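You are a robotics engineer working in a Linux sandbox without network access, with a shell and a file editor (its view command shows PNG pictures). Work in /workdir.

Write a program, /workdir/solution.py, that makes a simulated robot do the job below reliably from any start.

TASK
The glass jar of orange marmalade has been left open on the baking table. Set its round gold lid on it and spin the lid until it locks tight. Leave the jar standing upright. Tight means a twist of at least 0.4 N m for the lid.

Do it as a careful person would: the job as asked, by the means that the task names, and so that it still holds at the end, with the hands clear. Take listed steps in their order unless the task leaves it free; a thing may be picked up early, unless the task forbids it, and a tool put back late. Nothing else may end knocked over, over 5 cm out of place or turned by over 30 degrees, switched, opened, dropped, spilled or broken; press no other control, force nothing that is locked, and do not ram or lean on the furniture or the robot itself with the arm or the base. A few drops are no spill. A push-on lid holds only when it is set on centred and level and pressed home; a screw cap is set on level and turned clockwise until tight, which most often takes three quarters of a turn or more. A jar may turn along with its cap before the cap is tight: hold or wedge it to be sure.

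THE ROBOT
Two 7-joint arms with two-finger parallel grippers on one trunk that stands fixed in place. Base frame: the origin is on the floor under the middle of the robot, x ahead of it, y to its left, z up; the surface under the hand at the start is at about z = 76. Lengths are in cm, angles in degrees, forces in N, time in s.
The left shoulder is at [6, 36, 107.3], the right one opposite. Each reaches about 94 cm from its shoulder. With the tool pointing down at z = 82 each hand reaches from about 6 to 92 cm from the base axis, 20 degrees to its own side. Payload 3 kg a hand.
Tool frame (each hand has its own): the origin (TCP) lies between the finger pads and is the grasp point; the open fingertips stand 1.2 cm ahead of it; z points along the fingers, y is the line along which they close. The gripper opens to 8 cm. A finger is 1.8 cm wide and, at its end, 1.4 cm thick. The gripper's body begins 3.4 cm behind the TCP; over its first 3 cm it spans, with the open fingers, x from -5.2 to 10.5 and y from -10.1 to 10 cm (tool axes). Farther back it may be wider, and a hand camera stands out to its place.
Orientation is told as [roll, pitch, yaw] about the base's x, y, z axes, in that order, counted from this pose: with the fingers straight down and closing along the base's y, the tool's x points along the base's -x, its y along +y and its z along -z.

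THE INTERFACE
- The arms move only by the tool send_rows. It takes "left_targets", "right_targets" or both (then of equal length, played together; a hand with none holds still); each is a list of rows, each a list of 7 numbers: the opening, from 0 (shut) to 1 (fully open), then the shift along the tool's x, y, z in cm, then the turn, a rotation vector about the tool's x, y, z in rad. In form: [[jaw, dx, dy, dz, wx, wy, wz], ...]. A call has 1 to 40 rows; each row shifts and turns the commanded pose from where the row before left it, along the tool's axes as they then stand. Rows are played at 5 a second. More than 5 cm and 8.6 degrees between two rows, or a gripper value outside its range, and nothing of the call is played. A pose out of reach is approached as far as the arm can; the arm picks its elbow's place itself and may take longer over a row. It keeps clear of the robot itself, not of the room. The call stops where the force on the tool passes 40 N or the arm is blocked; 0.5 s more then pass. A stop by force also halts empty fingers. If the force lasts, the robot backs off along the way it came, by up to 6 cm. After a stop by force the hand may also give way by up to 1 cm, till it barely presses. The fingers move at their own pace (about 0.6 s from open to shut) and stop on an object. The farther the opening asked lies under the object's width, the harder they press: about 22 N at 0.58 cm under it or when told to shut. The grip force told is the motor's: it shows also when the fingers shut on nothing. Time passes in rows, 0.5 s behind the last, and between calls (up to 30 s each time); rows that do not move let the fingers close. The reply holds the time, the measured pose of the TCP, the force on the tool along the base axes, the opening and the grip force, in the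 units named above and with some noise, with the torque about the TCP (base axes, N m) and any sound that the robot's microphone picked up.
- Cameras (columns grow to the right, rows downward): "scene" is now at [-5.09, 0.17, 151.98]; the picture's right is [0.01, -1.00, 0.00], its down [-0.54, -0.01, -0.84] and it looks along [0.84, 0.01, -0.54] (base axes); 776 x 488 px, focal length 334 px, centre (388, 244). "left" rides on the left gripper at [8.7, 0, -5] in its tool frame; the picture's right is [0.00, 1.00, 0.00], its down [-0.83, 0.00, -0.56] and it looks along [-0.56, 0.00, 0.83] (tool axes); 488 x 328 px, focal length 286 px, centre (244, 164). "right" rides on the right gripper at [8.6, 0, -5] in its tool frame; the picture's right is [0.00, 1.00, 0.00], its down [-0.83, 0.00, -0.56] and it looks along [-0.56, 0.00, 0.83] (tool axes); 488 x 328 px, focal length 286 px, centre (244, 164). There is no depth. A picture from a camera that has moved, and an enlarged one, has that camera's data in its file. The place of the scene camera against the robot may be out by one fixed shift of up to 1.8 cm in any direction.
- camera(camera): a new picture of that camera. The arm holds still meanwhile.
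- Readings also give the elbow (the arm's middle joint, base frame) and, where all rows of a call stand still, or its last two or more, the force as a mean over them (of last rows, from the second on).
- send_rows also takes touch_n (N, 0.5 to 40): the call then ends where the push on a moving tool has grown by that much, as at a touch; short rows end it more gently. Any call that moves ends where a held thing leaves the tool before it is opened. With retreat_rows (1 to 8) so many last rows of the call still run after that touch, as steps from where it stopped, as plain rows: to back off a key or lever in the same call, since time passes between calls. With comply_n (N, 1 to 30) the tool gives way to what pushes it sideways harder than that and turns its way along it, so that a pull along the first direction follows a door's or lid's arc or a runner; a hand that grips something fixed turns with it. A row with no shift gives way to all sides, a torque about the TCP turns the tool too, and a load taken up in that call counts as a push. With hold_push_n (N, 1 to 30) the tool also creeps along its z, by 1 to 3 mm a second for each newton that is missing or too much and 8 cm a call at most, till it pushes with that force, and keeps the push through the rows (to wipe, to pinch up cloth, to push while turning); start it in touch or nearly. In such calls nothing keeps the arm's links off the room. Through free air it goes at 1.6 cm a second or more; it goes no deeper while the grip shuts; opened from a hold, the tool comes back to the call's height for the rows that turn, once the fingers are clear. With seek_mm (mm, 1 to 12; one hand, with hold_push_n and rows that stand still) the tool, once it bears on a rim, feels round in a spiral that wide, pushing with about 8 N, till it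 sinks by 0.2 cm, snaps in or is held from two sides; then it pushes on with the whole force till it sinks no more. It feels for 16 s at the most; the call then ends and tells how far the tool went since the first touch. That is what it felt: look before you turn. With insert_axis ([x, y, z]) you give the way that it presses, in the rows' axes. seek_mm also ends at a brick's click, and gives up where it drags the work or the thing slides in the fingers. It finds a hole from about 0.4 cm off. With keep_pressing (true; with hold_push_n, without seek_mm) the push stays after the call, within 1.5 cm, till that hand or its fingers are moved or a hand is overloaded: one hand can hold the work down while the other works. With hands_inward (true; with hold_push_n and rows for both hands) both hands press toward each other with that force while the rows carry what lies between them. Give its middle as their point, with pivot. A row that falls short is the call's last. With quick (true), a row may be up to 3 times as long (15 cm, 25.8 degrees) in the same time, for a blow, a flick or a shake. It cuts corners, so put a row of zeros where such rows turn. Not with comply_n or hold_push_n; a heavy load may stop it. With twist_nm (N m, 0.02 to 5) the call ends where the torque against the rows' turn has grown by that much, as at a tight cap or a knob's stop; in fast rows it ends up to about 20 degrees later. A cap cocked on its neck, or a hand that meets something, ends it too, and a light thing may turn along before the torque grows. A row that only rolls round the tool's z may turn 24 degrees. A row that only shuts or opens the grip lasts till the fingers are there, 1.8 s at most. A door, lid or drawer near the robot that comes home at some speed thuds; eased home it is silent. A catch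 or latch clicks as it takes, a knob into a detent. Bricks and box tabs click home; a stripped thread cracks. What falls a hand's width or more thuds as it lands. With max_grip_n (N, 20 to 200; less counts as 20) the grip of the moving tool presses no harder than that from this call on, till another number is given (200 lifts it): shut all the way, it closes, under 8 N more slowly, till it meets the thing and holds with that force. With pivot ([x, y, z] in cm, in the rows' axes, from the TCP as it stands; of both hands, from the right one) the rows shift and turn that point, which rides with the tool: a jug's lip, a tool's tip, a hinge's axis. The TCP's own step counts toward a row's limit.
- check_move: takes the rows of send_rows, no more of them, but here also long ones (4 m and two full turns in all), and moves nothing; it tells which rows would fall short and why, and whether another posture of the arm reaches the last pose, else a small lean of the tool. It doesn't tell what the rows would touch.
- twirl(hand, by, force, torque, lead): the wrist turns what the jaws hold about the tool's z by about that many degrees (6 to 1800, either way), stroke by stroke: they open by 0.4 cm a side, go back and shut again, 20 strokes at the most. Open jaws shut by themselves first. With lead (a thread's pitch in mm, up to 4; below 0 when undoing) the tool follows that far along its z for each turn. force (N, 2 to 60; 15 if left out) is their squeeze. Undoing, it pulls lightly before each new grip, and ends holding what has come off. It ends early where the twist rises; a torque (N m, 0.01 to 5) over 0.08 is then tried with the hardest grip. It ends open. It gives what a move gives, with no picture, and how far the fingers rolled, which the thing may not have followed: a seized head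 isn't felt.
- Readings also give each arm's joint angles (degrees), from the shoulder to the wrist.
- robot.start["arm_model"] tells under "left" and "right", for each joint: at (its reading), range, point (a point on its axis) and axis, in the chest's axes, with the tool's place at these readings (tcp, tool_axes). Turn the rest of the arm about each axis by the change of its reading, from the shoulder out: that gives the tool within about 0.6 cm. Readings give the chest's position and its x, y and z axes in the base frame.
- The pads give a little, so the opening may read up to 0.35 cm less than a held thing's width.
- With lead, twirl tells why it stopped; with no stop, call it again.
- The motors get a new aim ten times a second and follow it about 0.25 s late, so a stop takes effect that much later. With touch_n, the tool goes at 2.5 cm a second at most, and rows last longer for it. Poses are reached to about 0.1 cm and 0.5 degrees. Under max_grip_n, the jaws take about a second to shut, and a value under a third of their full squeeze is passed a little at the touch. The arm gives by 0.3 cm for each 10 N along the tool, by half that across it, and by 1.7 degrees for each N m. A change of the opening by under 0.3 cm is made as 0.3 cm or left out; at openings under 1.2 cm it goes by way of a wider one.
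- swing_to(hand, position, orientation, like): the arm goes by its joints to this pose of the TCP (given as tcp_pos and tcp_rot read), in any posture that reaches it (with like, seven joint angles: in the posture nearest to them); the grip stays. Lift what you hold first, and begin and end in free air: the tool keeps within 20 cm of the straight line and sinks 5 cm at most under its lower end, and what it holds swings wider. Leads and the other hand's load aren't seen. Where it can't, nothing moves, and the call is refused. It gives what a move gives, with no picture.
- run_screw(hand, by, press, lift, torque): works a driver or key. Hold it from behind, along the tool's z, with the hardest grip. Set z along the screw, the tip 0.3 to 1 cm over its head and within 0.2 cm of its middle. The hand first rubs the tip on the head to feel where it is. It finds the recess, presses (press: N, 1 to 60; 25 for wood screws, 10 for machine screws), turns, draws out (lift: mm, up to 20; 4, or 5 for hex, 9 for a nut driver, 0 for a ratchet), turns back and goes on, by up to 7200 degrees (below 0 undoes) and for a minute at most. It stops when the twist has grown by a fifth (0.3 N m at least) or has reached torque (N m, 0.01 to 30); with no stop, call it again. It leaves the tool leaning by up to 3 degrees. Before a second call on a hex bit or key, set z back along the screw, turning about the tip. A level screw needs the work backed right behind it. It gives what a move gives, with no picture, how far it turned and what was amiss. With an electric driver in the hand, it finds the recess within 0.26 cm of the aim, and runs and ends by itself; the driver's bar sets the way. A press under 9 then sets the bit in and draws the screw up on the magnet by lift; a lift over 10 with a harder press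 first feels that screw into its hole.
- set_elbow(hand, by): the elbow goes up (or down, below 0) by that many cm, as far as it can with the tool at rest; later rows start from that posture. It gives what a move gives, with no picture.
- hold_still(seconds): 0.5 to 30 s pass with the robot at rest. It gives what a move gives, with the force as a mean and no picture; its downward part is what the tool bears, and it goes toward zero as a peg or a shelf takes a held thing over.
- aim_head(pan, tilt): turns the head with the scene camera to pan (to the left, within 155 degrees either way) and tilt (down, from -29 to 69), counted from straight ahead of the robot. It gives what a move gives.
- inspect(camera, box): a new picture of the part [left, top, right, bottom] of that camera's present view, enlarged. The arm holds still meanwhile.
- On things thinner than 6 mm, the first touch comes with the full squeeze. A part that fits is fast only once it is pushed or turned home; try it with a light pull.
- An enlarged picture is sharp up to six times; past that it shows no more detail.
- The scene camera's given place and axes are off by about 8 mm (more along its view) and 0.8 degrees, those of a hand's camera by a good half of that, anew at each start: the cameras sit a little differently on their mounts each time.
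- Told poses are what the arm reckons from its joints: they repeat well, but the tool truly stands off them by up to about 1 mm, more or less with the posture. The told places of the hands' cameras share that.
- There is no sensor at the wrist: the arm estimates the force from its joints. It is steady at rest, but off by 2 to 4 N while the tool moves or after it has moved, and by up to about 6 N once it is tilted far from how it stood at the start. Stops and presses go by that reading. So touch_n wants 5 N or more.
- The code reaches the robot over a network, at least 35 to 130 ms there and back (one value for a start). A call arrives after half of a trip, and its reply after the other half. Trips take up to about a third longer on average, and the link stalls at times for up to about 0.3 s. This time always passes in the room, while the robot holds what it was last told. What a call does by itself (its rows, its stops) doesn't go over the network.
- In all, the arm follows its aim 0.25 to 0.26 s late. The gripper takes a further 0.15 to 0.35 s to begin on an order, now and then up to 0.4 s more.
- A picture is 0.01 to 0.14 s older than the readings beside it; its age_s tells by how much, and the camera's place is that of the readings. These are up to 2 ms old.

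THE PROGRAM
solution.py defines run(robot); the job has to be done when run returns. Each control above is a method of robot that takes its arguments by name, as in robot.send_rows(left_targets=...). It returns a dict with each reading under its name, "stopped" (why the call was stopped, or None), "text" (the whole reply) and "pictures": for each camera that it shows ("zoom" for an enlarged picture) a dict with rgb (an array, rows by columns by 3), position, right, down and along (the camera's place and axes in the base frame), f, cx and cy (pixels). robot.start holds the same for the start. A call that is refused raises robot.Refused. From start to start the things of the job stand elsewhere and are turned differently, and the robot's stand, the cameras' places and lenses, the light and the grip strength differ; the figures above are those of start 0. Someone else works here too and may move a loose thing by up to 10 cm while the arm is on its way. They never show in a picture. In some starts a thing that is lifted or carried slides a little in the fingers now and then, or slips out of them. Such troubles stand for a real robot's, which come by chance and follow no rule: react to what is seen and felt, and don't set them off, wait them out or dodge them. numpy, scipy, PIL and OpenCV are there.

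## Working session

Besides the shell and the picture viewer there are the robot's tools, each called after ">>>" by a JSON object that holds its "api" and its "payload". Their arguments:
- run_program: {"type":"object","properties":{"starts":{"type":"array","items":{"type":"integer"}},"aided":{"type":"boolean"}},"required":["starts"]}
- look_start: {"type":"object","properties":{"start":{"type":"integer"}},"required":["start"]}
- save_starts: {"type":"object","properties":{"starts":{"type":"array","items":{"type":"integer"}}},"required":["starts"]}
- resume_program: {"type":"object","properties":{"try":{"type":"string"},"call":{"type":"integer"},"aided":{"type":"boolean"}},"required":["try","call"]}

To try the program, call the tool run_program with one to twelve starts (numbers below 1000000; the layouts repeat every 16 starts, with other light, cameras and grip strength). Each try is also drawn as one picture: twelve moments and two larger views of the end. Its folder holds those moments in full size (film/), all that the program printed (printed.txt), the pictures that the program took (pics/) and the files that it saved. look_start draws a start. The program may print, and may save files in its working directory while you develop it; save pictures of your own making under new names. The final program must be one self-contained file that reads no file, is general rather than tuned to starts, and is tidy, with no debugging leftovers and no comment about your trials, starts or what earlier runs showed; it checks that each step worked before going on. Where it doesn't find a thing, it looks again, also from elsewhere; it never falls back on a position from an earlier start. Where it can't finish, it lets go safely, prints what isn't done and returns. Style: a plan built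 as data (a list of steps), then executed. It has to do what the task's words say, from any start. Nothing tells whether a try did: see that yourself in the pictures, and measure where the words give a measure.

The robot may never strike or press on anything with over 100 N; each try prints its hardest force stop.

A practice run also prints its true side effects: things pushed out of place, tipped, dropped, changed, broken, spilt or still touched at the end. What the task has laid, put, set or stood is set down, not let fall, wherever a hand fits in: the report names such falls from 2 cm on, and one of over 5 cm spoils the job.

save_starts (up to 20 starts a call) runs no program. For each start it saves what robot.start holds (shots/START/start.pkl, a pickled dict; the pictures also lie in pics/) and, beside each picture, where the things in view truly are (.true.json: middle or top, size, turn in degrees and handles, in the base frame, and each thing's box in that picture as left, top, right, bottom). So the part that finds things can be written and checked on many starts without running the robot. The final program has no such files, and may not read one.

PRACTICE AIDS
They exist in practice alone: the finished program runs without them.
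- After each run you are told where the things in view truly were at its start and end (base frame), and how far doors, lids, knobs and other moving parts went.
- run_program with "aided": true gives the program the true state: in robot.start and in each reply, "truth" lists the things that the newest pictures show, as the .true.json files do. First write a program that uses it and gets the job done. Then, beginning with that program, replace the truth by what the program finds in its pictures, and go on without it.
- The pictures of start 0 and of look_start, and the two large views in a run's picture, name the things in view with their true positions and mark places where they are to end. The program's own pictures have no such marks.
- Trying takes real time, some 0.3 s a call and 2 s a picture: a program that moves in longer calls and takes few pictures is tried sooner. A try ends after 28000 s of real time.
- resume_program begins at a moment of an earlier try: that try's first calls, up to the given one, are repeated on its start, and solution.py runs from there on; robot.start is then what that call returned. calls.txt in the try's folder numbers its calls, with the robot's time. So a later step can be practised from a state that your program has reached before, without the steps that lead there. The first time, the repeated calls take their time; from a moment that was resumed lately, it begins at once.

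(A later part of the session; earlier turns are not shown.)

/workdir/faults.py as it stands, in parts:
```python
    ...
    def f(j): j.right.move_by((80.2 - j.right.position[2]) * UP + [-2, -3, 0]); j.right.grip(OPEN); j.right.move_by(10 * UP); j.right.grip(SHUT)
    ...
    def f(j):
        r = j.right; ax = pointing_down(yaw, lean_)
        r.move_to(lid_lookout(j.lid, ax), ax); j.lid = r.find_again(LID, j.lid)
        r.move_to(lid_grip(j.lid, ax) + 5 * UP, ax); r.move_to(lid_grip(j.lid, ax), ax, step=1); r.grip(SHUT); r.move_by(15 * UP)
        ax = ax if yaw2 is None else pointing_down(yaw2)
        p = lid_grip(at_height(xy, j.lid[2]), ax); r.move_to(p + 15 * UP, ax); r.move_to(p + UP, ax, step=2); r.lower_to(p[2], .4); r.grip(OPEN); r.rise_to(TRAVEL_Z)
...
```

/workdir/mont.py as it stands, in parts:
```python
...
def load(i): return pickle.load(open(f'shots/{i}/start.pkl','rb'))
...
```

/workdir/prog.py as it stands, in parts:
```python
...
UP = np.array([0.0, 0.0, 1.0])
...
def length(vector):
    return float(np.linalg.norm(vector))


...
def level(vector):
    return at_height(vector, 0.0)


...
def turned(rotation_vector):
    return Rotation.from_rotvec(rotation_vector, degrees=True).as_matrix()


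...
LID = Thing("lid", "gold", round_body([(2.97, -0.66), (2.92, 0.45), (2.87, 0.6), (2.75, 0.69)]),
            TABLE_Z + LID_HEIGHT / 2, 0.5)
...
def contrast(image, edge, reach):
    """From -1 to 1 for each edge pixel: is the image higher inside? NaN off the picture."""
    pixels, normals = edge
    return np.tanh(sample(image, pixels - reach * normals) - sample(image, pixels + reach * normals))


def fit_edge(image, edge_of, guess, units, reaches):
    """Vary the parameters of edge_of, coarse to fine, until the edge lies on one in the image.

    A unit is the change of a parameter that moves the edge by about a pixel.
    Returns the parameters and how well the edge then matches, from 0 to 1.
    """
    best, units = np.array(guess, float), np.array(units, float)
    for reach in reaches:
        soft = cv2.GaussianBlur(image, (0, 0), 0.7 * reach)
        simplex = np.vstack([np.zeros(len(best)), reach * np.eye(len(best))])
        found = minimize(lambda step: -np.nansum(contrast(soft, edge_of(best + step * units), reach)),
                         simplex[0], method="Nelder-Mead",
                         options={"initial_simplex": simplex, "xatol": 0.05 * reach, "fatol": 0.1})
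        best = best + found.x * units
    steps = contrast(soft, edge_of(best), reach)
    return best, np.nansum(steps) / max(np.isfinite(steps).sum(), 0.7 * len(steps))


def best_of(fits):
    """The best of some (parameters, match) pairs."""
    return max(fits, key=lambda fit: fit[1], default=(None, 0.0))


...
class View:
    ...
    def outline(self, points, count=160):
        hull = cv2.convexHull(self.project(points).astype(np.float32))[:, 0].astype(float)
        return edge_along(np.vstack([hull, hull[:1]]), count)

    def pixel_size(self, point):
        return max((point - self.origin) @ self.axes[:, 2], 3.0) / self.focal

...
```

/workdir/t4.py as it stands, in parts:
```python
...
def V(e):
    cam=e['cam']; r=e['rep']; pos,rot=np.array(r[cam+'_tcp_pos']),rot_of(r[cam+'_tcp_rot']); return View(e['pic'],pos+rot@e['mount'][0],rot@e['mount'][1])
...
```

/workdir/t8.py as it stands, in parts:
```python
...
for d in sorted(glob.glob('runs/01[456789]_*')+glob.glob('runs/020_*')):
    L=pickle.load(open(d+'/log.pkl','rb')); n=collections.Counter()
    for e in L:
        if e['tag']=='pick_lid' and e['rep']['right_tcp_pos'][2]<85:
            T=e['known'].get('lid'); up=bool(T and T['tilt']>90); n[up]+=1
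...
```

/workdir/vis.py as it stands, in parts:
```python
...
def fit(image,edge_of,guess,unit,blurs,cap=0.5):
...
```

View /workdir/mine/t.png

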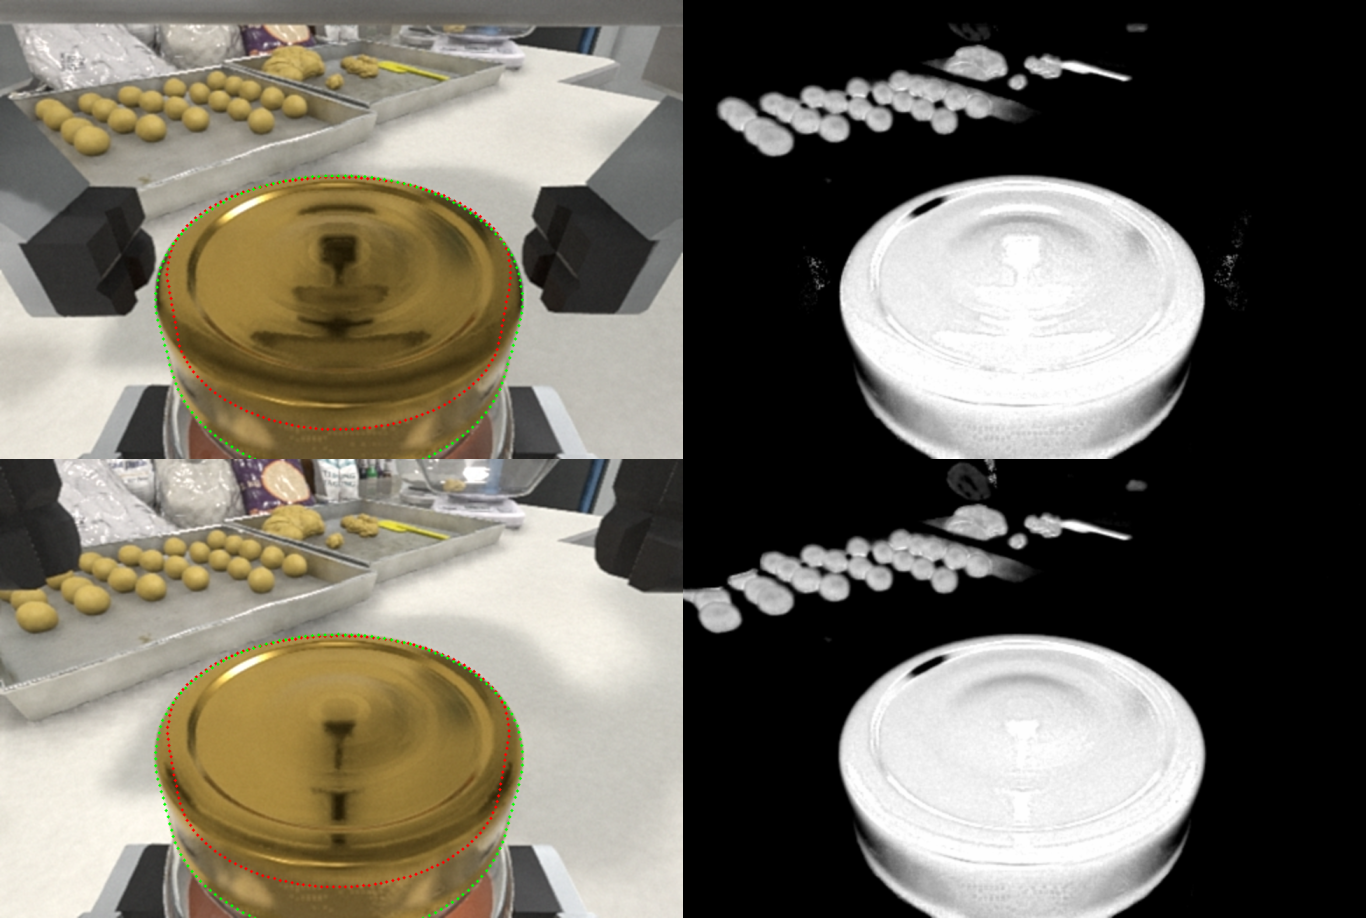

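```bash
cd /workdir && cat > t6.py <<'E'
from t4 import *
import glob,pickle,sys
from multiprocessing import Pool
def score(image, edge, reach):
    s=contrast(image,edge,reach); return np.nansum(s)/max(np.isfinite(s).sum(),.7*len(s))
def fe(image, edge_of, guess, units, reaches):
    best, units = np.array(guess, float), np.array(units, float)
    for reach in reaches:
        soft = cv2.GaussianBlur(image, (0, 0), 0.7 * reach)
        simplex = np.vstack([np.zeros(len(best)), reach * np.eye(len(best))])
        found = minimize(lambda step: -score(soft, edge_of(best + step * units), reach), simplex[0], method="Nelder-Mead", options={"initial_simplex": simplex, "xatol": 0.05 * reach, "fatol": 0.0006})
        best = best + found.x * units
    return best,-found.fun
def ml(self, near, fit, direct):
    def edge(pose):
        tilt = turned(level(pose[3:])) if len(pose) > 3 else np.eye(3)
        return self.outline(LID.shape @ tilt.T + near + self.axes @ pose[:3])
    units = self.pixel_size(near) * np.array([1, 1, 2, 25, 25])
    def settle(guess,r):
        shift, _ = fit(self.gold, edge, guess, units[:3], r)
        pose, g = fit(self.gold, edge, [*shift, 0, 0], units, [6, 4])
        pose, y = fit(self.yellow, edge, pose, units, [3, 1.5, 1.5])
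        return pose,(g+y)/2
    fits=[settle([0,0,0],[6] if direct else [24,12,6])]+[settle(g,[24,12,6]) for g in ([.5,0,0],[-.5,0,0],[0,.5,0],[0,-.5,0])]
    pose,m=best_of(f for f in fits if length(f[0][:3])<2.5)
    return near + self.axes @ pose[:3], length(pose[3:]), m, sum(length(f[0][:3]-pose[:3])<.05 for f in fits)
def one(d):
    cv2.setNumThreads(1); L=pickle.load(open(d+'/log.pkl','rb')); o=[]
    for tag,dz in (('line_up',None),('spin_lid/check',-.3)):
        ee=[e for e in L if tag in e['tag']]
        if not ee: continue
        e=ee[0]; v=V(e); near=np.array(e['rep']['right_tcp_pos'])-.8*UP if dz is None else e['rim']+dz*UP
        a=ml(v,near,fit_edge,True); b=ml(v,near,fe,False)
        o.append('t %.1f/%.1f true %s m %.2f/%.2f n %d/%d d %.2f'%(a[1],b[1],e['known']['lid']['tilt'],a[2],b[2],a[3],b[3],length(a[0]-b[0])))
    return d[5:]+' '+' | '.join(o)
with Pool(2) as p: print('\n'.join(p.map(one,sorted(glob.glob('runs/01[78]_*')+glob.glob('runs/020_start1[1459]')+glob.glob('runs/019_start[35678]')))))
E
time OMP_NUM_THREADS=1 OPENBLAS_NUM_THREADS=1 python t6.py
```

```text
017_start0 t 1.4/1.4 true 0 m 0.65/0.65 n 4/5 d 0.00 | t 1.6/1.6 true 0 m 0.70/0.70 n 5/5 d 0.00
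017_start1 t 1.5/1.5 true 0 m 0.63/0.63 n 5/5 d 0.00 | t 1.5/1.3 true 0 m 0.70/0.71 n 5/5 d 0.01
017_start12 t 1.2/1.2 true 0 m 0.64/0.64 n 5/5 d 0.00 | t 1.2/0.8 true 0 m 0.68/0.68 n 5/5 d 0.01
017_start2 t 0.7/0.7 true 0 m 0.64/0.64 n 5/5 d 0.00 | t 1.1/1.1 true 0 m 0.70/0.70 n 5/5 d 0.00
017_start3 t 1.5/1.5 true 0 m 0.59/0.59 n 1/1 d 0.00 | t 1.0/1.0 true 0 m 0.71/0.71 n 5/5 d 0.00
018_start10 t 1.7/1.7 true 0 m 0.59/0.59 n 5/5 d 0.00 | t 1.2/1.1 true 0 m 0.67/0.67 n 4/5 d 0.00
018_start11 t 0.8/0.8 true 1 m 0.61/0.61 n 5/5 d 0.00 | t 1.4/1.4 true 0 m 0.71/0.71 n 5/5 d 0.00
018_start13 t 1.8/1.8 true 0 m 0.64/0.64 n 5/5 d 0.00 | t 0.8/0.8 true 0 m 0.73/0.73 n 5/5 d 0.00
018_start15 t 1.2/1.2 true 0 m 0.66/0.66 n 5/5 d 0.00 | t 1.3/1.3 true 0 m 0.75/0.75 n 5/5 d 0.00
018_start2 t 1.0/0.9 true 0 m 0.56/0.56 n 5/5 d 0.00 | t 0.7/0.6 true 0 m 0.68/0.68 n 5/5 d 0.00
018_start4 t 14.8/14.8 true 11 m 0.62/0.62 n 1/1 d 0.01 | t 1.2/1.2 true 0 m 0.69/0.69 n 5/5 d 0.00
018_start5 t 6.2/6.2 true 8 m 0.64/0.64 n 5/5 d 0.00 | t 1.1/1.1 true 0 m 0.71/0.71 n 5/5 d 0.00
018_start9 t 1.3/1.2 true 0 m 0.59/0.59 n 5/5 d 0.00 | t 0.7/0.6 true 0 m 0.69/0.69 n 5/5 d 0.00
019_start3 t 1.5/1.5 true 0 m 0.59/0.59 n 5/5 d 0.00 | t 1.0/1.0 true 0 m 0.70/0.70 n 5/5 d 0.00
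019_start5 t 8.0/8.0 true 7 m 0.63/0.63 n 5/5 d 0.00 | t 1.2/1.2 true 0 m 0.72/0.72 n 5/5 d 0.00
019_start6 t 0.5/0.5 true 0 m 0.59/0.59 n 5/5 d 0.00 | t 0.4/0.4 true 0 m 0.72/0.72 n 5/5 d 0.00
019_start7 t 0.8/0.8 true 0 m 0.64/0.64 n 5/5 d 0.00 | t 0.7/0.4 true 0 m 0.67/0.69 n 5/5 d 0.01
019_start8 t 1.0/1.0 true 0 m 0.58/0.58 n 5/5 d 0.00 | t 0.7/0.7 true 0 m 0.69/0.69 n 5/5 d 0.00
020_start11 t 1.6/1.6 true 0 m 0.61/0.61 n 5/5 d 0.00 | t 1.5/1.5 true 0 m 0.71/0.71 n 5/5 d 0.00
020_start14 t 1.9/1.9 true 0 m 0.56/0.56 n 5/5 d 0.00 | t 0.9/0.7 true 0 m 0.70/0.70 n 1/5 d 0.01
020_start15 t 1.1/1.1 true 0 m 0.62/0.62 n 5/5 d 0.00 | t 0.8/0.8 true 0 m 0.74/0.74 n 5/5 d 0.00
real	0m18.160s
user	0m31.609s
sys	0m0.223s
```

```bash
cd /workdir && wc -l prog.py && sed -n 1,400p prog.py
```

```text
762 prog.py
"""Close the marmalade jar: the left hand steadies it, the right hand screws the lid on.

Lengths are in cm, angles in degrees, and places in the base frame unless said otherwise.
"""
from collections import namedtuple
from contextlib import suppress
from itertools import cycle, islice, product

import cv2
import numpy as np
from scipy.ndimage import map_coordinates
from scipy.optimize import minimize
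from scipy.spatial.transform import Rotation

UP = np.array([0.0, 0.0, 1.0])
FINGERS_DOWN = np.diag([-1.0, 1.0, -1.0])

# The things.
TABLE_Z = 76.0
JAR_RADIUS, JAR_HEIGHT = 3.6, 10.3
LID_RADIUS, LID_HEIGHT = 3.05, 1.4
THREAD_DEPTH = 0.3

# The robot. The hand's boxes (least and most x, y, z) and the edge of an open pad are in the tool frame.
RIGHT_SHOULDER = np.array([6.0, -36.0, 107.3])
FULL_REACH, EASY_REACH, HAND_LENGTH = 79.6, 76.0, 17.0
HAND_BOXES = np.array([
    [-1.9, 1.9, -10.4, 10.6, -11.5, -3.4],
    [-5.3, -2.7, -1.7, 1.7, -8.2, -4.3],
    [3.0, 11.1, -1.3, 1.3, -9.8, -4.7],
    [-4.5, 4.5, -4.5, 4.5, -26.0, -9.5],
    [-1.1, 1.1, 4.0, 6.7, -3.4, 1.2],
    [-1.1, 1.1, -6.7, -4.0, -3.4, 1.2],
])
PAD_EDGE = np.array([
    [0.82, 4.98, -0.5], [0.79, 4.98, 1.08], [0.79, 3.94, 1.08], [0.52, 3.9, 1.11],
    [0.33, 3.93, 0.99], [-0.02, 3.87, 1.07], [-0.57, 3.92, 0.99], [-0.88, 4.01, 0.64],
    [-0.79, 4.12, 0.36], [-0.82, 4.0, 0.13], [-0.8, 3.96, -0.5],
])

# How the job is done.
TRAVEL_Z = TABLE_Z + 29
LOOKOUTS = [((54, 24), (54, -16)), ((46, 30), (46, -8)), ((62, 14), (62, -24))]
TWO_HAND_AREA = [np.array([x, y, TABLE_Z]) for x in range(62, 71, 2) for y in range(-10, 20)]
JAR_HEADINGS = (-65, -95, -40)
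JAR_GRIP_Z, JAR_GRIP_SHORT = TABLE_Z + 5.6, 0.7
LID_GRIP_ABOVE, LID_CARRY_Z = 0.8, TABLE_Z + JAR_HEIGHT + 3.7
LEVEL_TILT, MOST_TILT = 3.5, 9.0
HALF_STROKE, MOST_STROKES = 50.0, 6
TIGHT_NM, FIRM_NM = 0.5, 0.9
TOUCH_N, SEAT_N = 10, 6
OPEN, LOOSE, SHUT = 1.0, 0.92, 0.0
MOST_SETBACKS = 8


class Setback(Exception):
    """A step did not work."""


def expect(condition, otherwise):
    if not condition:
        raise Setback(otherwise)


# ---------------------------------------------------------------- geometry

def length(vector):
    return float(np.linalg.norm(vector))


def at_height(point, z):
    return np.array([point[0], point[1], z], float)


def level(vector):
    return at_height(vector, 0.0)


def bearing(angle):
    return np.array([np.cos(np.radians(angle)), np.sin(np.radians(angle)), 0.0])


def turned(rotation_vector):
    return Rotation.from_rotvec(rotation_vector, degrees=True).as_matrix()


def pointing_down(yaw, lean=0):
    """Tool axes with the fingers down and the hand leaning to its camera's side."""
    return turned(UP * yaw) @ FINGERS_DOWN @ turned([0, -lean, 0])


def pointing_level(heading):
    """Tool axes with the fingers level and the camera on top."""
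    ahead = bearing(heading)
    return np.column_stack([UP, np.cross(ahead, UP), ahead])


def round_body(profile, step=4):
    """Points on an upright round body, from its (radius, height) pairs."""
    ring = np.array([bearing(angle) for angle in range(0, 360, step)])
    return np.vstack([radius * ring + height * UP for radius, height in profile])


def hand_points(position, axes):
    """Points that fill a hand at this pose."""
    spans = [[np.linspace(low, high, int((high - low) / 1.5) + 2) for low, high in box.reshape(3, 2)]
             for box in HAND_BOXES]
    return np.array([point for span in spans for point in product(*span)]) @ axes.T + position


def clearance(position, axes, points):
    """The least distance from a hand at this pose to any of the points."""
    local = (points - position) @ axes
    outside = np.maximum(HAND_BOXES[:, None, 0::2] - local, local - HAND_BOXES[:, None, 1::2])
    return np.linalg.norm(np.maximum(outside, 0), axis=2).min(initial=np.inf)


def right_reaches(position, axes, reach=FULL_REACH):
    return length(level(position - HAND_LENGTH * axes[:, 2] - RIGHT_SHOULDER)) < reach


def jar_grip(jar, heading):
    """The pose of the hand that holds the jar from the side."""
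    return at_height(jar - JAR_GRIP_SHORT * bearing(heading), JAR_GRIP_Z), pointing_level(heading)


def lid_grip(lid, axes):
    """Where a hand with these axes has the lid between its fingertips, and these off the table."""
    return lid - LID_GRIP_ABOVE * axes[:, 2] + length(level(axes[:, 2])) * UP


def lid_lookout(lid, axes):
    """Where a hand with these axes sees the lid aslant, so that its top does not glare."""
    return at_height(lid + 6 * axes[:, 0], TABLE_Z + 21)


# ---------------------------------------------------------------- vision

Thing = namedtuple("Thing", "name colour shape z least_match")
Sighting = namedtuple("Sighting", "middle tilt")
JAR = Thing("jar", "orange", round_body([(3.27, 0.29), (3.05, 6.43), (2.13, 6.97)]), TABLE_Z, 0.25)
LID = Thing("lid", "gold", round_body([(2.97, -0.66), (2.92, 0.45), (2.87, 0.6), (2.75, 0.69)]),
            TABLE_Z + LID_HEIGHT / 2, 0.5)
RIM_OUTSIDE, RIM_INSIDE = round_body([(2.72, 0)]), round_body([(2.48, 0)])
JAR_BODY = round_body([(JAR_RADIUS, z) for z in np.linspace(0, JAR_HEIGHT, 11)], 15)
SEARCH_GRID = np.array(list(product(np.arange(40, 92, 0.8), np.arange(-36, 48, 0.8), [0])))
SAME_PLACE = 2.0


def ramp(values, start, end):
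    return np.clip((values - start) / (end - start), 0, 1)


def sample(image, pixels):
    return map_coordinates(image, [pixels[:, 1], pixels[:, 0]], order=1, cval=np.nan)


def edge_along(corners, count):
    """Evenly spaced pixels on a clockwise path, and the outward normals there."""
    sides = np.diff(corners, axis=0)
    lengths = np.maximum(np.linalg.norm(sides, axis=1), 1e-9)
    ends = np.cumsum(lengths)
    way = (np.arange(count) + 0.5) / count * ends[-1]
    side = np.searchsorted(ends, way)
    along = sides[side] / lengths[side, None]
    return corners[side + 1] - along * (ends[side] - way)[:, None], along[:, ::-1] * [1, -1]


def joined(*edges):
    return [np.vstack(part) for part in zip(*edges)]


def contrast(image, edge, reach):
    """From -1 to 1 for each edge pixel: is the image higher inside? NaN off the picture."""
    pixels, normals = edge
    return np.tanh(sample(image, pixels - reach * normals) - sample(image, pixels + reach * normals))


def fit_edge(image, edge_of, guess, units, reaches):
    """Vary the parameters of edge_of, coarse to fine, until the edge lies on one in the image.

    A unit is the change of a parameter that moves the edge by about a pixel.
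    Returns the parameters and how well the edge then matches, from 0 to 1.
    """
    best, units = np.array(guess, float), np.array(units, float)
    for reach in reaches:
        soft = cv2.GaussianBlur(image, (0, 0), 0.7 * reach)
        simplex = np.vstack([np.zeros(len(best)), reach * np.eye(len(best))])
        found = minimize(lambda step: -np.nansum(contrast(soft, edge_of(best + step * units), reach)),
                         simplex[0], method="Nelder-Mead",
                         options={"initial_simplex": simplex, "xatol": 0.05 * reach, "fatol": 0.1})
        best = best + found.x * units
    steps = contrast(soft, edge_of(best), reach)
    return best, np.nansum(steps) / max(np.isfinite(steps).sum(), 0.7 * len(steps))


def best_of(fits):
    """The best of some (parameters, match) pairs."""
    return max(fits, key=lambda fit: fit[1], default=(None, 0.0))


def best_fit(image, edge_of, guesses, units, reaches):
    """fit_edge from the few guesses that match best as they are."""
    soft = cv2.GaussianBlur(image, (0, 0), 0.5 * reaches[0])
    ranked = sorted(guesses, key=lambda guess: -np.nansum(contrast(soft, edge_of(guess), reaches[0])))
    return best_of(fit_edge(image, edge_of, guess, units, reaches) for guess in ranked[:4])


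def locate(thing, views, expected=None):
    """Where the thing stands on the table, or None. At the expected place a poorer match will do."""
    def credit(place):
        return 0.4 * thing.least_match if expected is not None and length(place - expected) < SAME_PLACE else 0

    place, match = best_of((place, match + credit(place)) for view in views for place, match in view.candidates(thing))
    return place if match > thing.least_match else None


class View:
    """A picture, its camera's pose, and how gold, orange, yellow and dark each pixel is."""

    def __init__(self, picture, origin, axes):
        self.origin, self.axes, self.focal = origin, axes, picture["f"]
        self.centre = np.array([picture["cx"], picture["cy"]]) - 0.5
        rgb = picture["rgb"].astype(np.float32)
        pixels = rgb[::4, ::4].reshape(-1, 3)
        top = pixels.max(axis=1)
        pale = pixels[(top > 90) & (top < 250) & (pixels.min(axis=1) > 0.7 * top)]
        white = np.median(pale, axis=0) if len(pale) > 50 else np.full(3, 150, np.float32)
        red, green, blue = np.moveaxis(rgb / white + 0.025, 2, 0)
        saturation = (red - blue) / red
        hue = (green - blue) / np.maximum(red - blue, 0.01)
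        self.gold = 2 * ramp(saturation, 0.12, 0.6) * ramp(hue, 0.4, 0.58)
        self.orange = 2 * ramp(saturation, 0.25, 0.65) * ramp(hue, 0.55, 0.42)
        self.yellow = 8 * (green - blue - 0.3 * (red - blue))
        self.dark = -1.7 * np.log(rgb.mean(axis=2) + 12)

    def project(self, points):
        local = (points - self.origin) @ self.axes
        return self.centre + self.focal * local[:, :2] / np.maximum(local[:, 2:], 0.3)

    def outline(self, points, count=160):
        hull = cv2.convexHull(self.project(points).astype(np.float32))[:, 0].astype(float)
        return edge_along(np.vstack([hull, hull[:1]]), count)

    def pixel_size(self, point):
        return max((point - self.origin) @ self.axes[:, 2], 3.0) / self.focal

    def candidates(self, thing):
        """The few places on the table where the thing's outline fits best, with their matches."""
        image = getattr(self, thing.colour)
        places = SEARCH_GRID + thing.z * UP
        places = places[sample(cv2.blur(image, (15, 15)), self.project(places + thing.shape.mean(axis=0))) > 0.3]
        soft = cv2.GaussianBlur(image, (0, 0), 1.5)
        rough = np.array([np.nansum(contrast(soft, self.outline(thing.shape[::3] + place, 40),
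                                             0.7 / self.pixel_size(place))) for place in places])
        fits = []
        while len(places) and len(fits) < 3:
            place = places[np.argmax(rough)]
            unit = self.pixel_size(place)
            xy, match = fit_edge(image, lambda xy: self.outline(thing.shape + at_height(xy, thing.z)),
                                 place[:2], [unit, unit], [max(0.6 / unit, 3), 3, 1.5])
            fits.append((at_height(xy, thing.z), match))
            elsewhere = np.linalg.norm(places - place, axis=1) > 2
            places, rough = places[elsewhere], rough[elsewhere]
        return fits

    def measure_rim(self, near):
        """The middle of the jar's mouth, which shows as a dark ring, or None.

        The glass shows fainter rings below the mouth, so the known height decides between like matches.
        """
        def ring(shift):
            middle = near + self.axes @ shift
            pixels, normals = self.outline(RIM_INSIDE + middle, 120)
            return joined(self.outline(RIM_OUTSIDE + middle), (pixels, -normals))

        up, units = UP @ self.axes, self.pixel_size(near) * np.array([1, 1, 2])
        guesses = product(np.arange(-0.6, 0.7, 0.15), np.arange(-0.6, 0.7, 0.15), np.arange(-0.9, 1, 0.3))
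        shift, _ = best_fit(self.dark, ring, guesses, units, [4, 2.5, 1.5])
        fits = [fit_edge(self.dark, ring, shift + rise * up, units, [1.5]) for rise in (0, 0.18)]
        shift, match = max(fits, key=lambda fit: fit[1] - 0.2 * abs(fit[0] @ up))
        return near + self.axes @ shift if match > 0.3 and length(shift) < 2 else None

    def measure_lid(self, near):
        """The middle and the tilt (a rotation vector) of a lid close to the camera, or None."""
        def edge(pose):
            tilt = turned(level(pose[3:])) if len(pose) > 3 else np.eye(3)
            return self.outline(LID.shape @ tilt.T + near + self.axes @ pose[:3])

        def fit_from(guess):
            shift, _ = fit_edge(self.gold, edge, guess, units[:3], [24, 12, 6])
            pose, rough_match = fit_edge(self.gold, edge, [*shift, 0, 0], units, [6, 4])
            pose, fine_match = fit_edge(self.yellow, edge, pose, units, [3, 1.5, 1.5])
            return pose, (rough_match + fine_match) / 2

        units = self.pixel_size(near) * np.array([1, 1, 2, 25, 25])
        fits = map(fit_from, [(0, 0, 0), (0.5, 0, 0), (-0.5, 0, 0), (0, 0.5, 0), (0, -0.5, 0)])
        pose, match = best_of(fit for fit in fits if length(fit[0][:3]) < 2.5)
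        return Sighting(near + self.axes @ pose[:3], level(pose[3:])) if match > 0.42 else None

    def correct_by_pads(self):
        """With the pose given in the tool frame: shift and roll it until the open pads match, if they do."""
        origin, axes = self.origin, self.axes

        def pads(error):
            self.origin, self.axes = origin + axes @ error[:3], axes @ turned(UP * error[3])
            return joined(edge_along(self.project(PAD_EDGE[::-1]), 70),
                          edge_along(self.project(PAD_EDGE * [1, -1, 1]), 70))

        across = np.arange(-1.2, 1.3, 0.24)
        guesses = product(across, across, np.arange(-2.8, 2.9, 0.4), [0])
        error, match = best_fit(self.dark, pads, map(np.array, guesses), [0.03, 0.03, 0.06, 0.35], [5, 2.5, 1.5])
        matched = match > 0.72
        pads(error if matched else np.zeros(4))
        return matched


# ---------------------------------------------------------------- a hand

class Hand:
    """One gripper with its camera."""

    def __init__(self, robot, name, readings):
        self.robot, self.name, self.readings = robot, name, readings
        self.aim, self.aim_axes = self.position, self.axes
        self.jaw = OPEN
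        self.mount, self.calibrated = None, False
        self.failed_axes = []

    def read(self, what):
        return self.readings[f"{self.name}_{what}"]

    @property
    def position(self):
        return np.array(self.read("tcp_pos"), float)

    @property
    def axes(self):
        return Rotation.from_euler("xyz", self.read("tcp_rot"), degrees=True).as_matrix() @ FINGERS_DOWN

    @property
    def yaw(self):
        return np.degrees(np.arctan2(-self.axes[0, 1], self.axes[1, 1]))

    def yawed(self, yaw):
        """The hand's axes, turned about the vertical to this yaw."""
        return turned(UP * (yaw - self.yaw)) @ self.axes

    def holds(self, radius):
        return self.jaw == SHUT and abs(self.read("finger_gap") - 2 * radius) < 0.5

    def times_failed(self, axes):
        """How often the open hand, turned about like this, has met something or lost sight of its thing."""
        return sum(abs(axes[:, 1] @ failed[:, 1]) > 0.93 for failed in self.failed_axes)

    def send(self, rows, **limits):
        self.readings.update(self.robot.send_rows(**{f"{self.name}_targets": rows}, **limits))

    def move_by(self, shift=(0, 0, 0), turn=(0, 0, 0), step=3.5, turn_step=8.0, **limits):
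        """Shift along the base's axes and turn about the tool's; tells whether the move was stopped."""
        count = max(1, int(np.ceil(length(shift) / step)), int(np.ceil(length(turn) / turn_step)))
        row_shift, row_turn = self.aim_axes.T @ shift / count, np.array(turn, float) / count
        rows = [[self.jaw, *(turned(i * row_turn).T @ row_shift).tolist(), *np.radians(row_turn).tolist()]
                for i in range(count)]
        for first in range(0, count, 40):
            self.send(rows[first:first + 40], **limits)
            if self.readings["stopped"]:
                self.aim, self.aim_axes = self.position, self.axes
                return True
        self.aim, self.aim_axes = self.aim + shift, self.aim_axes @ turned(turn)
        return False

    def head_for(self, position, axes, **options):
        """Move toward a pose as far as it goes; tells whether the move was stopped."""
        turn = Rotation.from_matrix(self.aim_axes.T @ axes).as_rotvec(degrees=True)
        stopped = self.move_by(position - self.aim, turn, **options)
        self.aim, self.aim_axes = self.position, self.axes
        return stopped

    def move_to(self, position, axes, within=0.5, **options):
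        """Move through free air, and make sure of getting there."""
        for _ in range(3):
            if self.head_for(position, axes, **options):
                if self.jaw != SHUT:
                    self.failed_axes.append(axes)
                raise Setback(f"the {self.name} hand met something or lost what it held")
            if length(position - self.position) < within:
                return
        expect(length(position - self.position) < 0.5, f"the {self.name} hand falls short")

    def rise_to(self, z, **options):
        if self.position[2] < z - 0.2:
            self.head_for(at_height(self.position, z), self.axes, **options)

    def lower_to(self, z, step):
        """Go down to this height, or until what the hand holds touches."""
        self.head_for(at_height(self.position, z), self.axes, step=step, touch_n=TOUCH_N)

    def feel_in(self):
        """Press down lightly and feel round in a small spiral until what the hand holds sinks."""
```

```bash
cd /workdir && sed -n 400,800p prog.py
```

```text
        """Press down lightly and feel round in a small spiral until what the hand holds sinks."""
        self.send([[self.jaw, 0, 0, 0, 0, 0, 0]] * 2, hold_push_n=8, seek_mm=4, insert_axis=(-UP @ self.axes).tolist())
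        self.aim, self.aim_axes = self.position, self.axes

    def grip(self, jaw):
        if jaw != self.jaw:
            self.jaw = jaw
            self.move_by()

    def picture(self):
        return self.robot.camera(camera=self.name)["pictures"][self.name]

    def calibrate(self):
        """Find the camera's true mount from where it shows the open finger pads."""
        picture = self.picture()
        axes = np.column_stack([picture["right"], picture["down"], picture["along"]])
        view = View(picture, (picture["position"] - self.position) @ self.axes, self.axes.T @ axes)
        self.calibrated = view.correct_by_pads()
        self.mount = view.origin, view.axes

    def look(self):
        origin, axes = self.mount
        return View(self.picture(), self.position + self.axes @ origin, self.axes @ axes)

    def find_again(self, thing, place):
        """A fresh measure of the thing's place, which has to be about the old one."""
        seen = locate(thing, [self.look()], place)
        if seen is None:
            self.failed_axes.append(self.axes)
        expect(seen is not None and length(seen - place) < SAME_PLACE, f"the {thing.name} is not seen where it was")
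        return seen


# ---------------------------------------------------------------- the job

class Job:
    """The steps of the job, and what is known between them."""

    def __init__(self, robot):
        readings = dict(robot.start)
        self.left, self.right = Hand(robot, "left", readings), Hand(robot, "right", readings)
        self.lookouts = cycle(LOOKOUTS)
        self.jar = self.jar_home = self.rim = None
        self.lid = self.lid_yaw = self.seated_z = None
        self.heading = JAR_HEADINGS[0]
        self.strokes, self.closed = 0, False

    @property
    def seat_yaw(self):
        """The yaw at which the right hand's camera is farthest from the left hand."""
        return self.heading + 180

    @property
    def carries_lid(self):
        return self.right.holds(LID_RADIUS) and self.seated_z is None

    def survey(self):
        """Look down from both hands, and from other places where that does not do."""
        hands, views = (self.left, self.right), []
        for places in islice(self.lookouts, len(LOOKOUTS)):
            for hand, place in zip(hands, places):
                hand.move_to(at_height(place, TRAVEL_Z + 1), pointing_down(0))
            for hand in hands:
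                if not hand.calibrated:
                    hand.calibrate()
                views.append(hand.look())
            jar, lid = locate(JAR, views), self.lid if self.closed else locate(LID, views)
            if jar is not None and lid is not None and all(hand.calibrated for hand in hands):
                break
        expect(jar is not None, "no jar is seen standing on the table")
        expect(lid is not None, "no lid is seen lying on the table")
        self.jar, self.lid = jar, lid

    # The jar, in the left hand.

    def hand_passes_lid(self, heading, start, end):
        """Whether the left hand keeps off the lid while its grip goes from one place to another."""
        return all(clearance(*jar_grip(place, heading), LID.shape + self.lid) > 1
                   for place in np.linspace(start, end, 10))

    def hold_jar(self):
        left = self.left
        headings = [heading for heading in JAR_HEADINGS
                    if self.hand_passes_lid(heading, self.jar - 13 * bearing(heading), self.jar)]
        expect(headings, "the lid lies in the way")
        self.heading = min(headings, key=lambda heading: left.times_failed(pointing_level(heading)))
        ahead, axes = bearing(self.heading), pointing_level(self.heading)
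        left.move_to(at_height(self.jar - 14 * ahead, TRAVEL_Z), axes)
        for back, z in ((14, TABLE_Z + 17), (13, TABLE_Z + 7), (7, JAR_GRIP_Z)):
            left.move_to(at_height(self.jar - back * ahead, z), axes, touch_n=TOUCH_N)
            self.jar = left.find_again(JAR, self.jar)
        left.move_to(at_height(self.jar - 6 * ahead, JAR_GRIP_Z), axes, within=0.15)
        self.close_on_jar()
        if self.jar_home is None:
            self.jar_home = self.jar

    def close_on_jar(self):
        left = self.left
        for _ in range(3):
            left.grip(OPEN)
            left.move_to(*jar_grip(self.jar, self.heading), within=0.15, step=1, touch_n=TOUCH_N)
            left.grip(SHUT)
            self.see_rim()
            if length(jar_grip(self.jar, self.heading)[0] - left.position) < 0.3:
                return
        raise Setback("the jar is not in the middle of the grip")

    def see_rim(self):
        """Measure where the mouth of the held jar is."""
        expect(self.left.holds(JAR_RADIUS), "the jar is not in the left hand")
        near = at_height(self.left.position + JAR_GRIP_SHORT * bearing(self.heading), TABLE_Z + JAR_HEIGHT)
        rim = self.see_lid(near).middle + THREAD_DEPTH * UP if self.closed else self.left.look().measure_rim(near)
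        expect(rim is not None, "the jar's mouth is not to be seen")
        self.rim, self.jar = rim, at_height(rim, TABLE_Z)

    def carry_jar(self, place):
        """Take the jar to another place, just off the table. Where it catches, take a new grip and go on."""
        left = self.left
        for _ in range(3):
            start = left.position
            left.move_by(0.7 * UP, step=0.4)
            left.move_by(level(place - self.jar), step=1.2, touch_n=TOUCH_N)
            left.lower_to(JAR_GRIP_Z, step=0.3)
            expect(left.holds(JAR_RADIUS), "the jar slipped out of the fingers")
            self.jar = self.jar + level(left.position - start)
            if length(place - self.jar) < 1:
                return
            self.close_on_jar()
        raise Setback("something is in the jar's way")

    def bring_jar(self):
        """If need be, move the jar to where the right hand gets at both it and the lid."""
        def suits(spot):
            gaps = np.linalg.norm((np.linspace(self.jar, spot, 20) - self.lid)[:, :2], axis=1)
            return (right_reaches(spot, FINGERS_DOWN, EASY_REACH)
                    and gaps.min() > min(JAR_RADIUS + LID_RADIUS + 2, gaps[0] - 0.1)
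                    and self.hand_passes_lid(self.heading, self.jar, spot)
                    and self.lid_grip_axes(spot) is not None)

        if not suits(self.jar):
            spot = next(filter(suits, sorted(TWO_HAND_AREA, key=lambda spot: length(spot - self.jar))), None)
            expect(spot is not None, "there is no such place")
            self.carry_jar(spot)
            self.close_on_jar()

    def release_jar(self):
        left = self.left
        if left.jaw == SHUT and left.position[2] > JAR_GRIP_Z + 0.3:
            left.lower_to(JAR_GRIP_Z, step=0.3)
        left.grip(OPEN)
        if left.position[2] < TABLE_Z + JAR_HEIGHT:
            left.move_by(-6 * bearing(self.heading), step=1.5, touch_n=TOUCH_N)

    def leave_jar(self):
        """Stand the jar where it was found, and see that it stays upright on its own."""
        self.clear_right()
        if length(self.jar - self.jar_home) > 1:
            self.carry_jar(self.jar_home)
        self.release_jar()
        self.jar = self.left.find_again(JAR, self.jar)

    # The lid, in the right hand.

    def lid_grip_axes(self, jar):
        """Axes with which the right hand goes down to the lid past the held jar, or None.

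        The hand stays upright unless it has to lean to reach that far.
        """
        def room(axes):
            return min(clearance(lid_grip(self.lid, axes) + rise * UP, axes, points) for rise in (0, 3, 7, 11))

        points = np.vstack([JAR_BODY + jar, hand_points(*jar_grip(jar, self.heading))])
        points = points[np.linalg.norm((points - self.lid)[:, :2], axis=1) < 15]
        yaws = sorted(range(-30, 176, 5), key=lambda yaw: abs(yaw - self.seat_yaw))
        for lean in (0, 20):
            choices = [axes for axes in (pointing_down(yaw, lean) for yaw in yaws)
                       if right_reaches(self.lid, axes) and right_reaches(lid_lookout(self.lid, axes), axes)
                       and room(axes) > 0.8]
            if choices:
                return max(choices, key=lambda axes: min(room(axes), 2) - 2 * self.right.times_failed(axes))
        return None

    def pick_lid(self):
        right, axes = self.right, self.lid_grip_axes(self.jar)
        expect(axes is not None, "the right hand cannot get at it")
        right.move_to(lid_lookout(self.lid, axes), axes)
        self.lid = right.find_again(LID, self.lid)
        right.move_to(at_height(lid_grip(self.lid, axes), right.position[2]), axes)
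        right.move_to(lid_grip(self.lid, axes) + 4.5 * UP, axes, touch_n=TOUCH_N)
        self.lid, self.lid_yaw = right.find_again(LID, self.lid), right.yaw
        right.move_to(lid_grip(self.lid, axes) + 3 * UP, axes)
        right.move_to(lid_grip(self.lid, axes), axes, step=1, touch_n=TOUCH_N)
        right.grip(SHUT)
        expect(self.carries_lid, "the fingers missed it")
        right.rise_to(LID_CARRY_Z, step=2)
        expect(self.carries_lid, "it slipped out of the fingers")

    def see_lid(self, near):
        seen = self.left.look().measure_lid(near)
        expect(seen is not None, "the lid is not to be seen over the jar")
        return seen

    def see_carried_lid(self):
        expect(self.carries_lid, "the lid slipped out of the fingers")
        return self.see_lid(self.right.position - LID_GRIP_ABOVE * UP)

    def on_neck(self, seen):
        """Whether the lid is centred, level and down over the jar's neck, rather than resting on its rim."""
        off = seen.middle - self.rim
        return off[2] < 0.3 and length(level(off)) < 0.6 and length(seen.tilt) < LEVEL_TILT

    def line_up_lid(self):
        """Bring the lid level and centred, just over the mouth, as the left hand's camera sees both."""
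        right, gain = self.right, 1.0
        for _ in range(7):
            seen = self.see_carried_lid()
            miss = self.rim + 1.0 * UP - seen.middle
            expect(length(seen.tilt) < MOST_TILT, "the lid hangs askew in the fingers")
            if length(seen.tilt) > LEVEL_TILT:
                right.move_to(right.position + max(miss[2], 0) * UP, turned(-seen.tilt) @ right.axes, turn_step=3)
            elif length(level(miss)) > 0.06 or abs(miss[2]) > 0.2:
                right.move_by(gain * miss, step=0.5)
                gain = 0.7
            else:
                return

    def seat_lid(self):
        right = self.right
        self.see_rim()
        right.move_to(at_height(self.rim, LID_CARRY_Z), right.yawed(self.seat_yaw), step=2)
        right.lower_to(self.rim[2] + 2.2, step=0.5)
        self.line_up_lid()
        right.move_by(-1.3 * UP, step=0.15, touch_n=SEAT_N)
        if not self.on_neck(self.see_carried_lid()):
            right.feel_in()
            expect(self.on_neck(self.see_carried_lid()), "it does not go over the neck")
        right.grip(LOOSE)
        seen = self.see_lid(self.rim)
        expect(self.on_neck(seen), "it does not stay level on the neck")
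        self.seated_z = seen.middle[2]

    def around_lid(self, turn, lid=None):
        """Loosen the fingers and take them round the lid on the jar, to this far from the seat yaw."""
        if lid is None:
            lid = self.rim - min(self.strokes / 3, 1) * THREAD_DEPTH * UP
        self.right.grip(LOOSE)
        self.right.move_to(lid + LID_GRIP_ABOVE * UP, pointing_down(self.seat_yaw + turn), within=0.15)

    def close_on_lid(self):
        self.right.grip(SHUT)
        expect(self.right.holds(LID_RADIUS), "the fingers missed the lid on the jar")

    def check_lid_drawn_down(self):
        self.around_lid(0)
        seen = self.see_lid(self.rim - THREAD_DEPTH * UP)
        expect(length(seen.tilt) < LEVEL_TILT, "the lid sits cocked")
        expect(seen.middle[2] < self.seated_z - THREAD_DEPTH / 2, "the thread has not drawn the lid down")
        self.rim, self.jar = at_height(seen.middle, self.rim[2]), at_height(seen.middle, TABLE_Z)

    def spin_lid(self):
        """Turn the lid clockwise, stroke by stroke, until it resists."""
        for _ in range(MOST_STROKES):
            self.around_lid(HALF_STROKE)
            self.close_on_lid()
            self.strokes += 1
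            if self.right.move_by(-THREAD_DEPTH / 3 * UP, 2 * HALF_STROKE * UP, turn_step=4, twist_nm=TIGHT_NM):
                break
        self.check_lid_drawn_down()

    def twist(self):
        """The torque between lid and jar, as both hands feel it."""
        return (self.right.read("ft_torque")[2] - self.left.read("ft_torque")[2]) / 2

    def tighten_lid(self):
        """Turn on in small steps until the twist is firm, or as far as the grips carry it."""
        right = self.right
        self.around_lid(HALF_STROKE / 2)
        idle, most = self.twist(), 0.0
        self.close_on_lid()
        for _ in range(13):
            right.move_by(turn=2 * UP, turn_step=1)
            most = max(most, self.twist() - idle)
            if most > FIRM_NM:
                break
        expect(most > TIGHT_NM, f"the twist stays at {most:.2f} N m")
        self.check_lid_drawn_down()
        self.closed = True

    def take_lid_off(self):
        """If the lid is on the jar, undo it and lift it off."""
        right = self.right
        if self.carries_lid:
            return
        right.grip(OPEN)
        right.rise_to(LID_CARRY_Z)
        seen = self.left.look().measure_lid(self.rim)
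        if seen is not None:
            right.move_to(at_height(seen.middle, right.position[2]), pointing_down(self.seat_yaw))
            right.lower_to(seen.middle[2] + LID_GRIP_ABOVE, step=1)
            for _ in range(min(self.strokes, MOST_STROKES)):
                self.around_lid(-HALF_STROKE, seen.middle)
                self.close_on_lid()
                right.move_by(turn=-2 * HALF_STROKE * UP, turn_step=4)
            self.around_lid(0, seen.middle)
            self.close_on_lid()
            right.move_to(at_height(right.position, LID_CARRY_Z), right.axes, step=0.5, touch_n=TOUCH_N)
        self.strokes, self.seated_z = 0, None

    # Ending.

    def clear_right(self):
        """Take the right hand away, after laying a carried lid back where it was."""
        right = self.right
        if self.carries_lid:
            right.rise_to(LID_CARRY_Z, step=2)
            right.head_for(at_height(self.lid, right.position[2]), right.yawed(self.lid_yaw), step=2)
            right.lower_to(self.lid[2] + LID_GRIP_ABOVE, step=1)
        right.grip(OPEN)
        right.rise_to(TRAVEL_Z)
        right.head_for(at_height(LOOKOUTS[0][1], TRAVEL_Z), pointing_down(60))

    def let_go(self):
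        self.clear_right()
        self.release_jar()
        self.left.rise_to(TRAVEL_Z)


# ---------------------------------------------------------------- the plan

# Where a step fails, the steps of its remedy are done, and then it is tried again.
Step = namedtuple("Step", "goal action remedy")

LET_GO = Step("take the hands clear", Job.let_go, [])
TAKE_LID_OFF = Step("take the lid off again", Job.take_lid_off, [])
SURVEY = Step("find the jar and the lid", Job.survey, [])
HOLD_JAR = Step("take hold of the jar", Job.hold_jar, [LET_GO, SURVEY])
BRING_JAR = Step("stand the jar where both hands work", Job.bring_jar, [*HOLD_JAR.remedy, HOLD_JAR])
PICK_LID = Step("pick up the lid", Job.pick_lid, [*BRING_JAR.remedy, BRING_JAR])
SEAT_LID = Step("set the lid on the jar", Job.seat_lid, [TAKE_LID_OFF, *PICK_LID.remedy, PICK_LID])
SPIN_LID = Step("spin the lid down", Job.spin_lid, [*SEAT_LID.remedy, SEAT_LID])
TIGHTEN_LID = Step("tighten the lid", Job.tighten_lid, [SPIN_LID])
LEAVE_JAR = Step("leave the jar standing in its place", Job.leave_jar, [LET_GO, SURVEY, HOLD_JAR])

PLAN = [SURVEY, HOLD_JAR, BRING_JAR, PICK_LID, SEAT_LID, SPIN_LID, TIGHTEN_LID, LEAVE_JAR, LET_GO]


def run(robot):
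    job, plan, remedies, setbacks = Job(robot), list(PLAN), [], 0
    while plan and setbacks < MOST_SETBACKS:
        steps = remedies or plan
        try:
            steps[0].action(job)
            del steps[0]
        except (Setback, robot.Refused) as reason:
            print(f"Could not {steps[0].goal}: {reason}.")
            remedies = steps[0].remedy + remedies
            setbacks += 1
    if plan:
        with suppress(robot.Refused):
            job.let_go()
        print("Not done: " + "; ".join(step.goal for step in plan if step is not LET_GO) + ".")
    else:
        print("Done: the lid is tight and the jar stands upright.")
```

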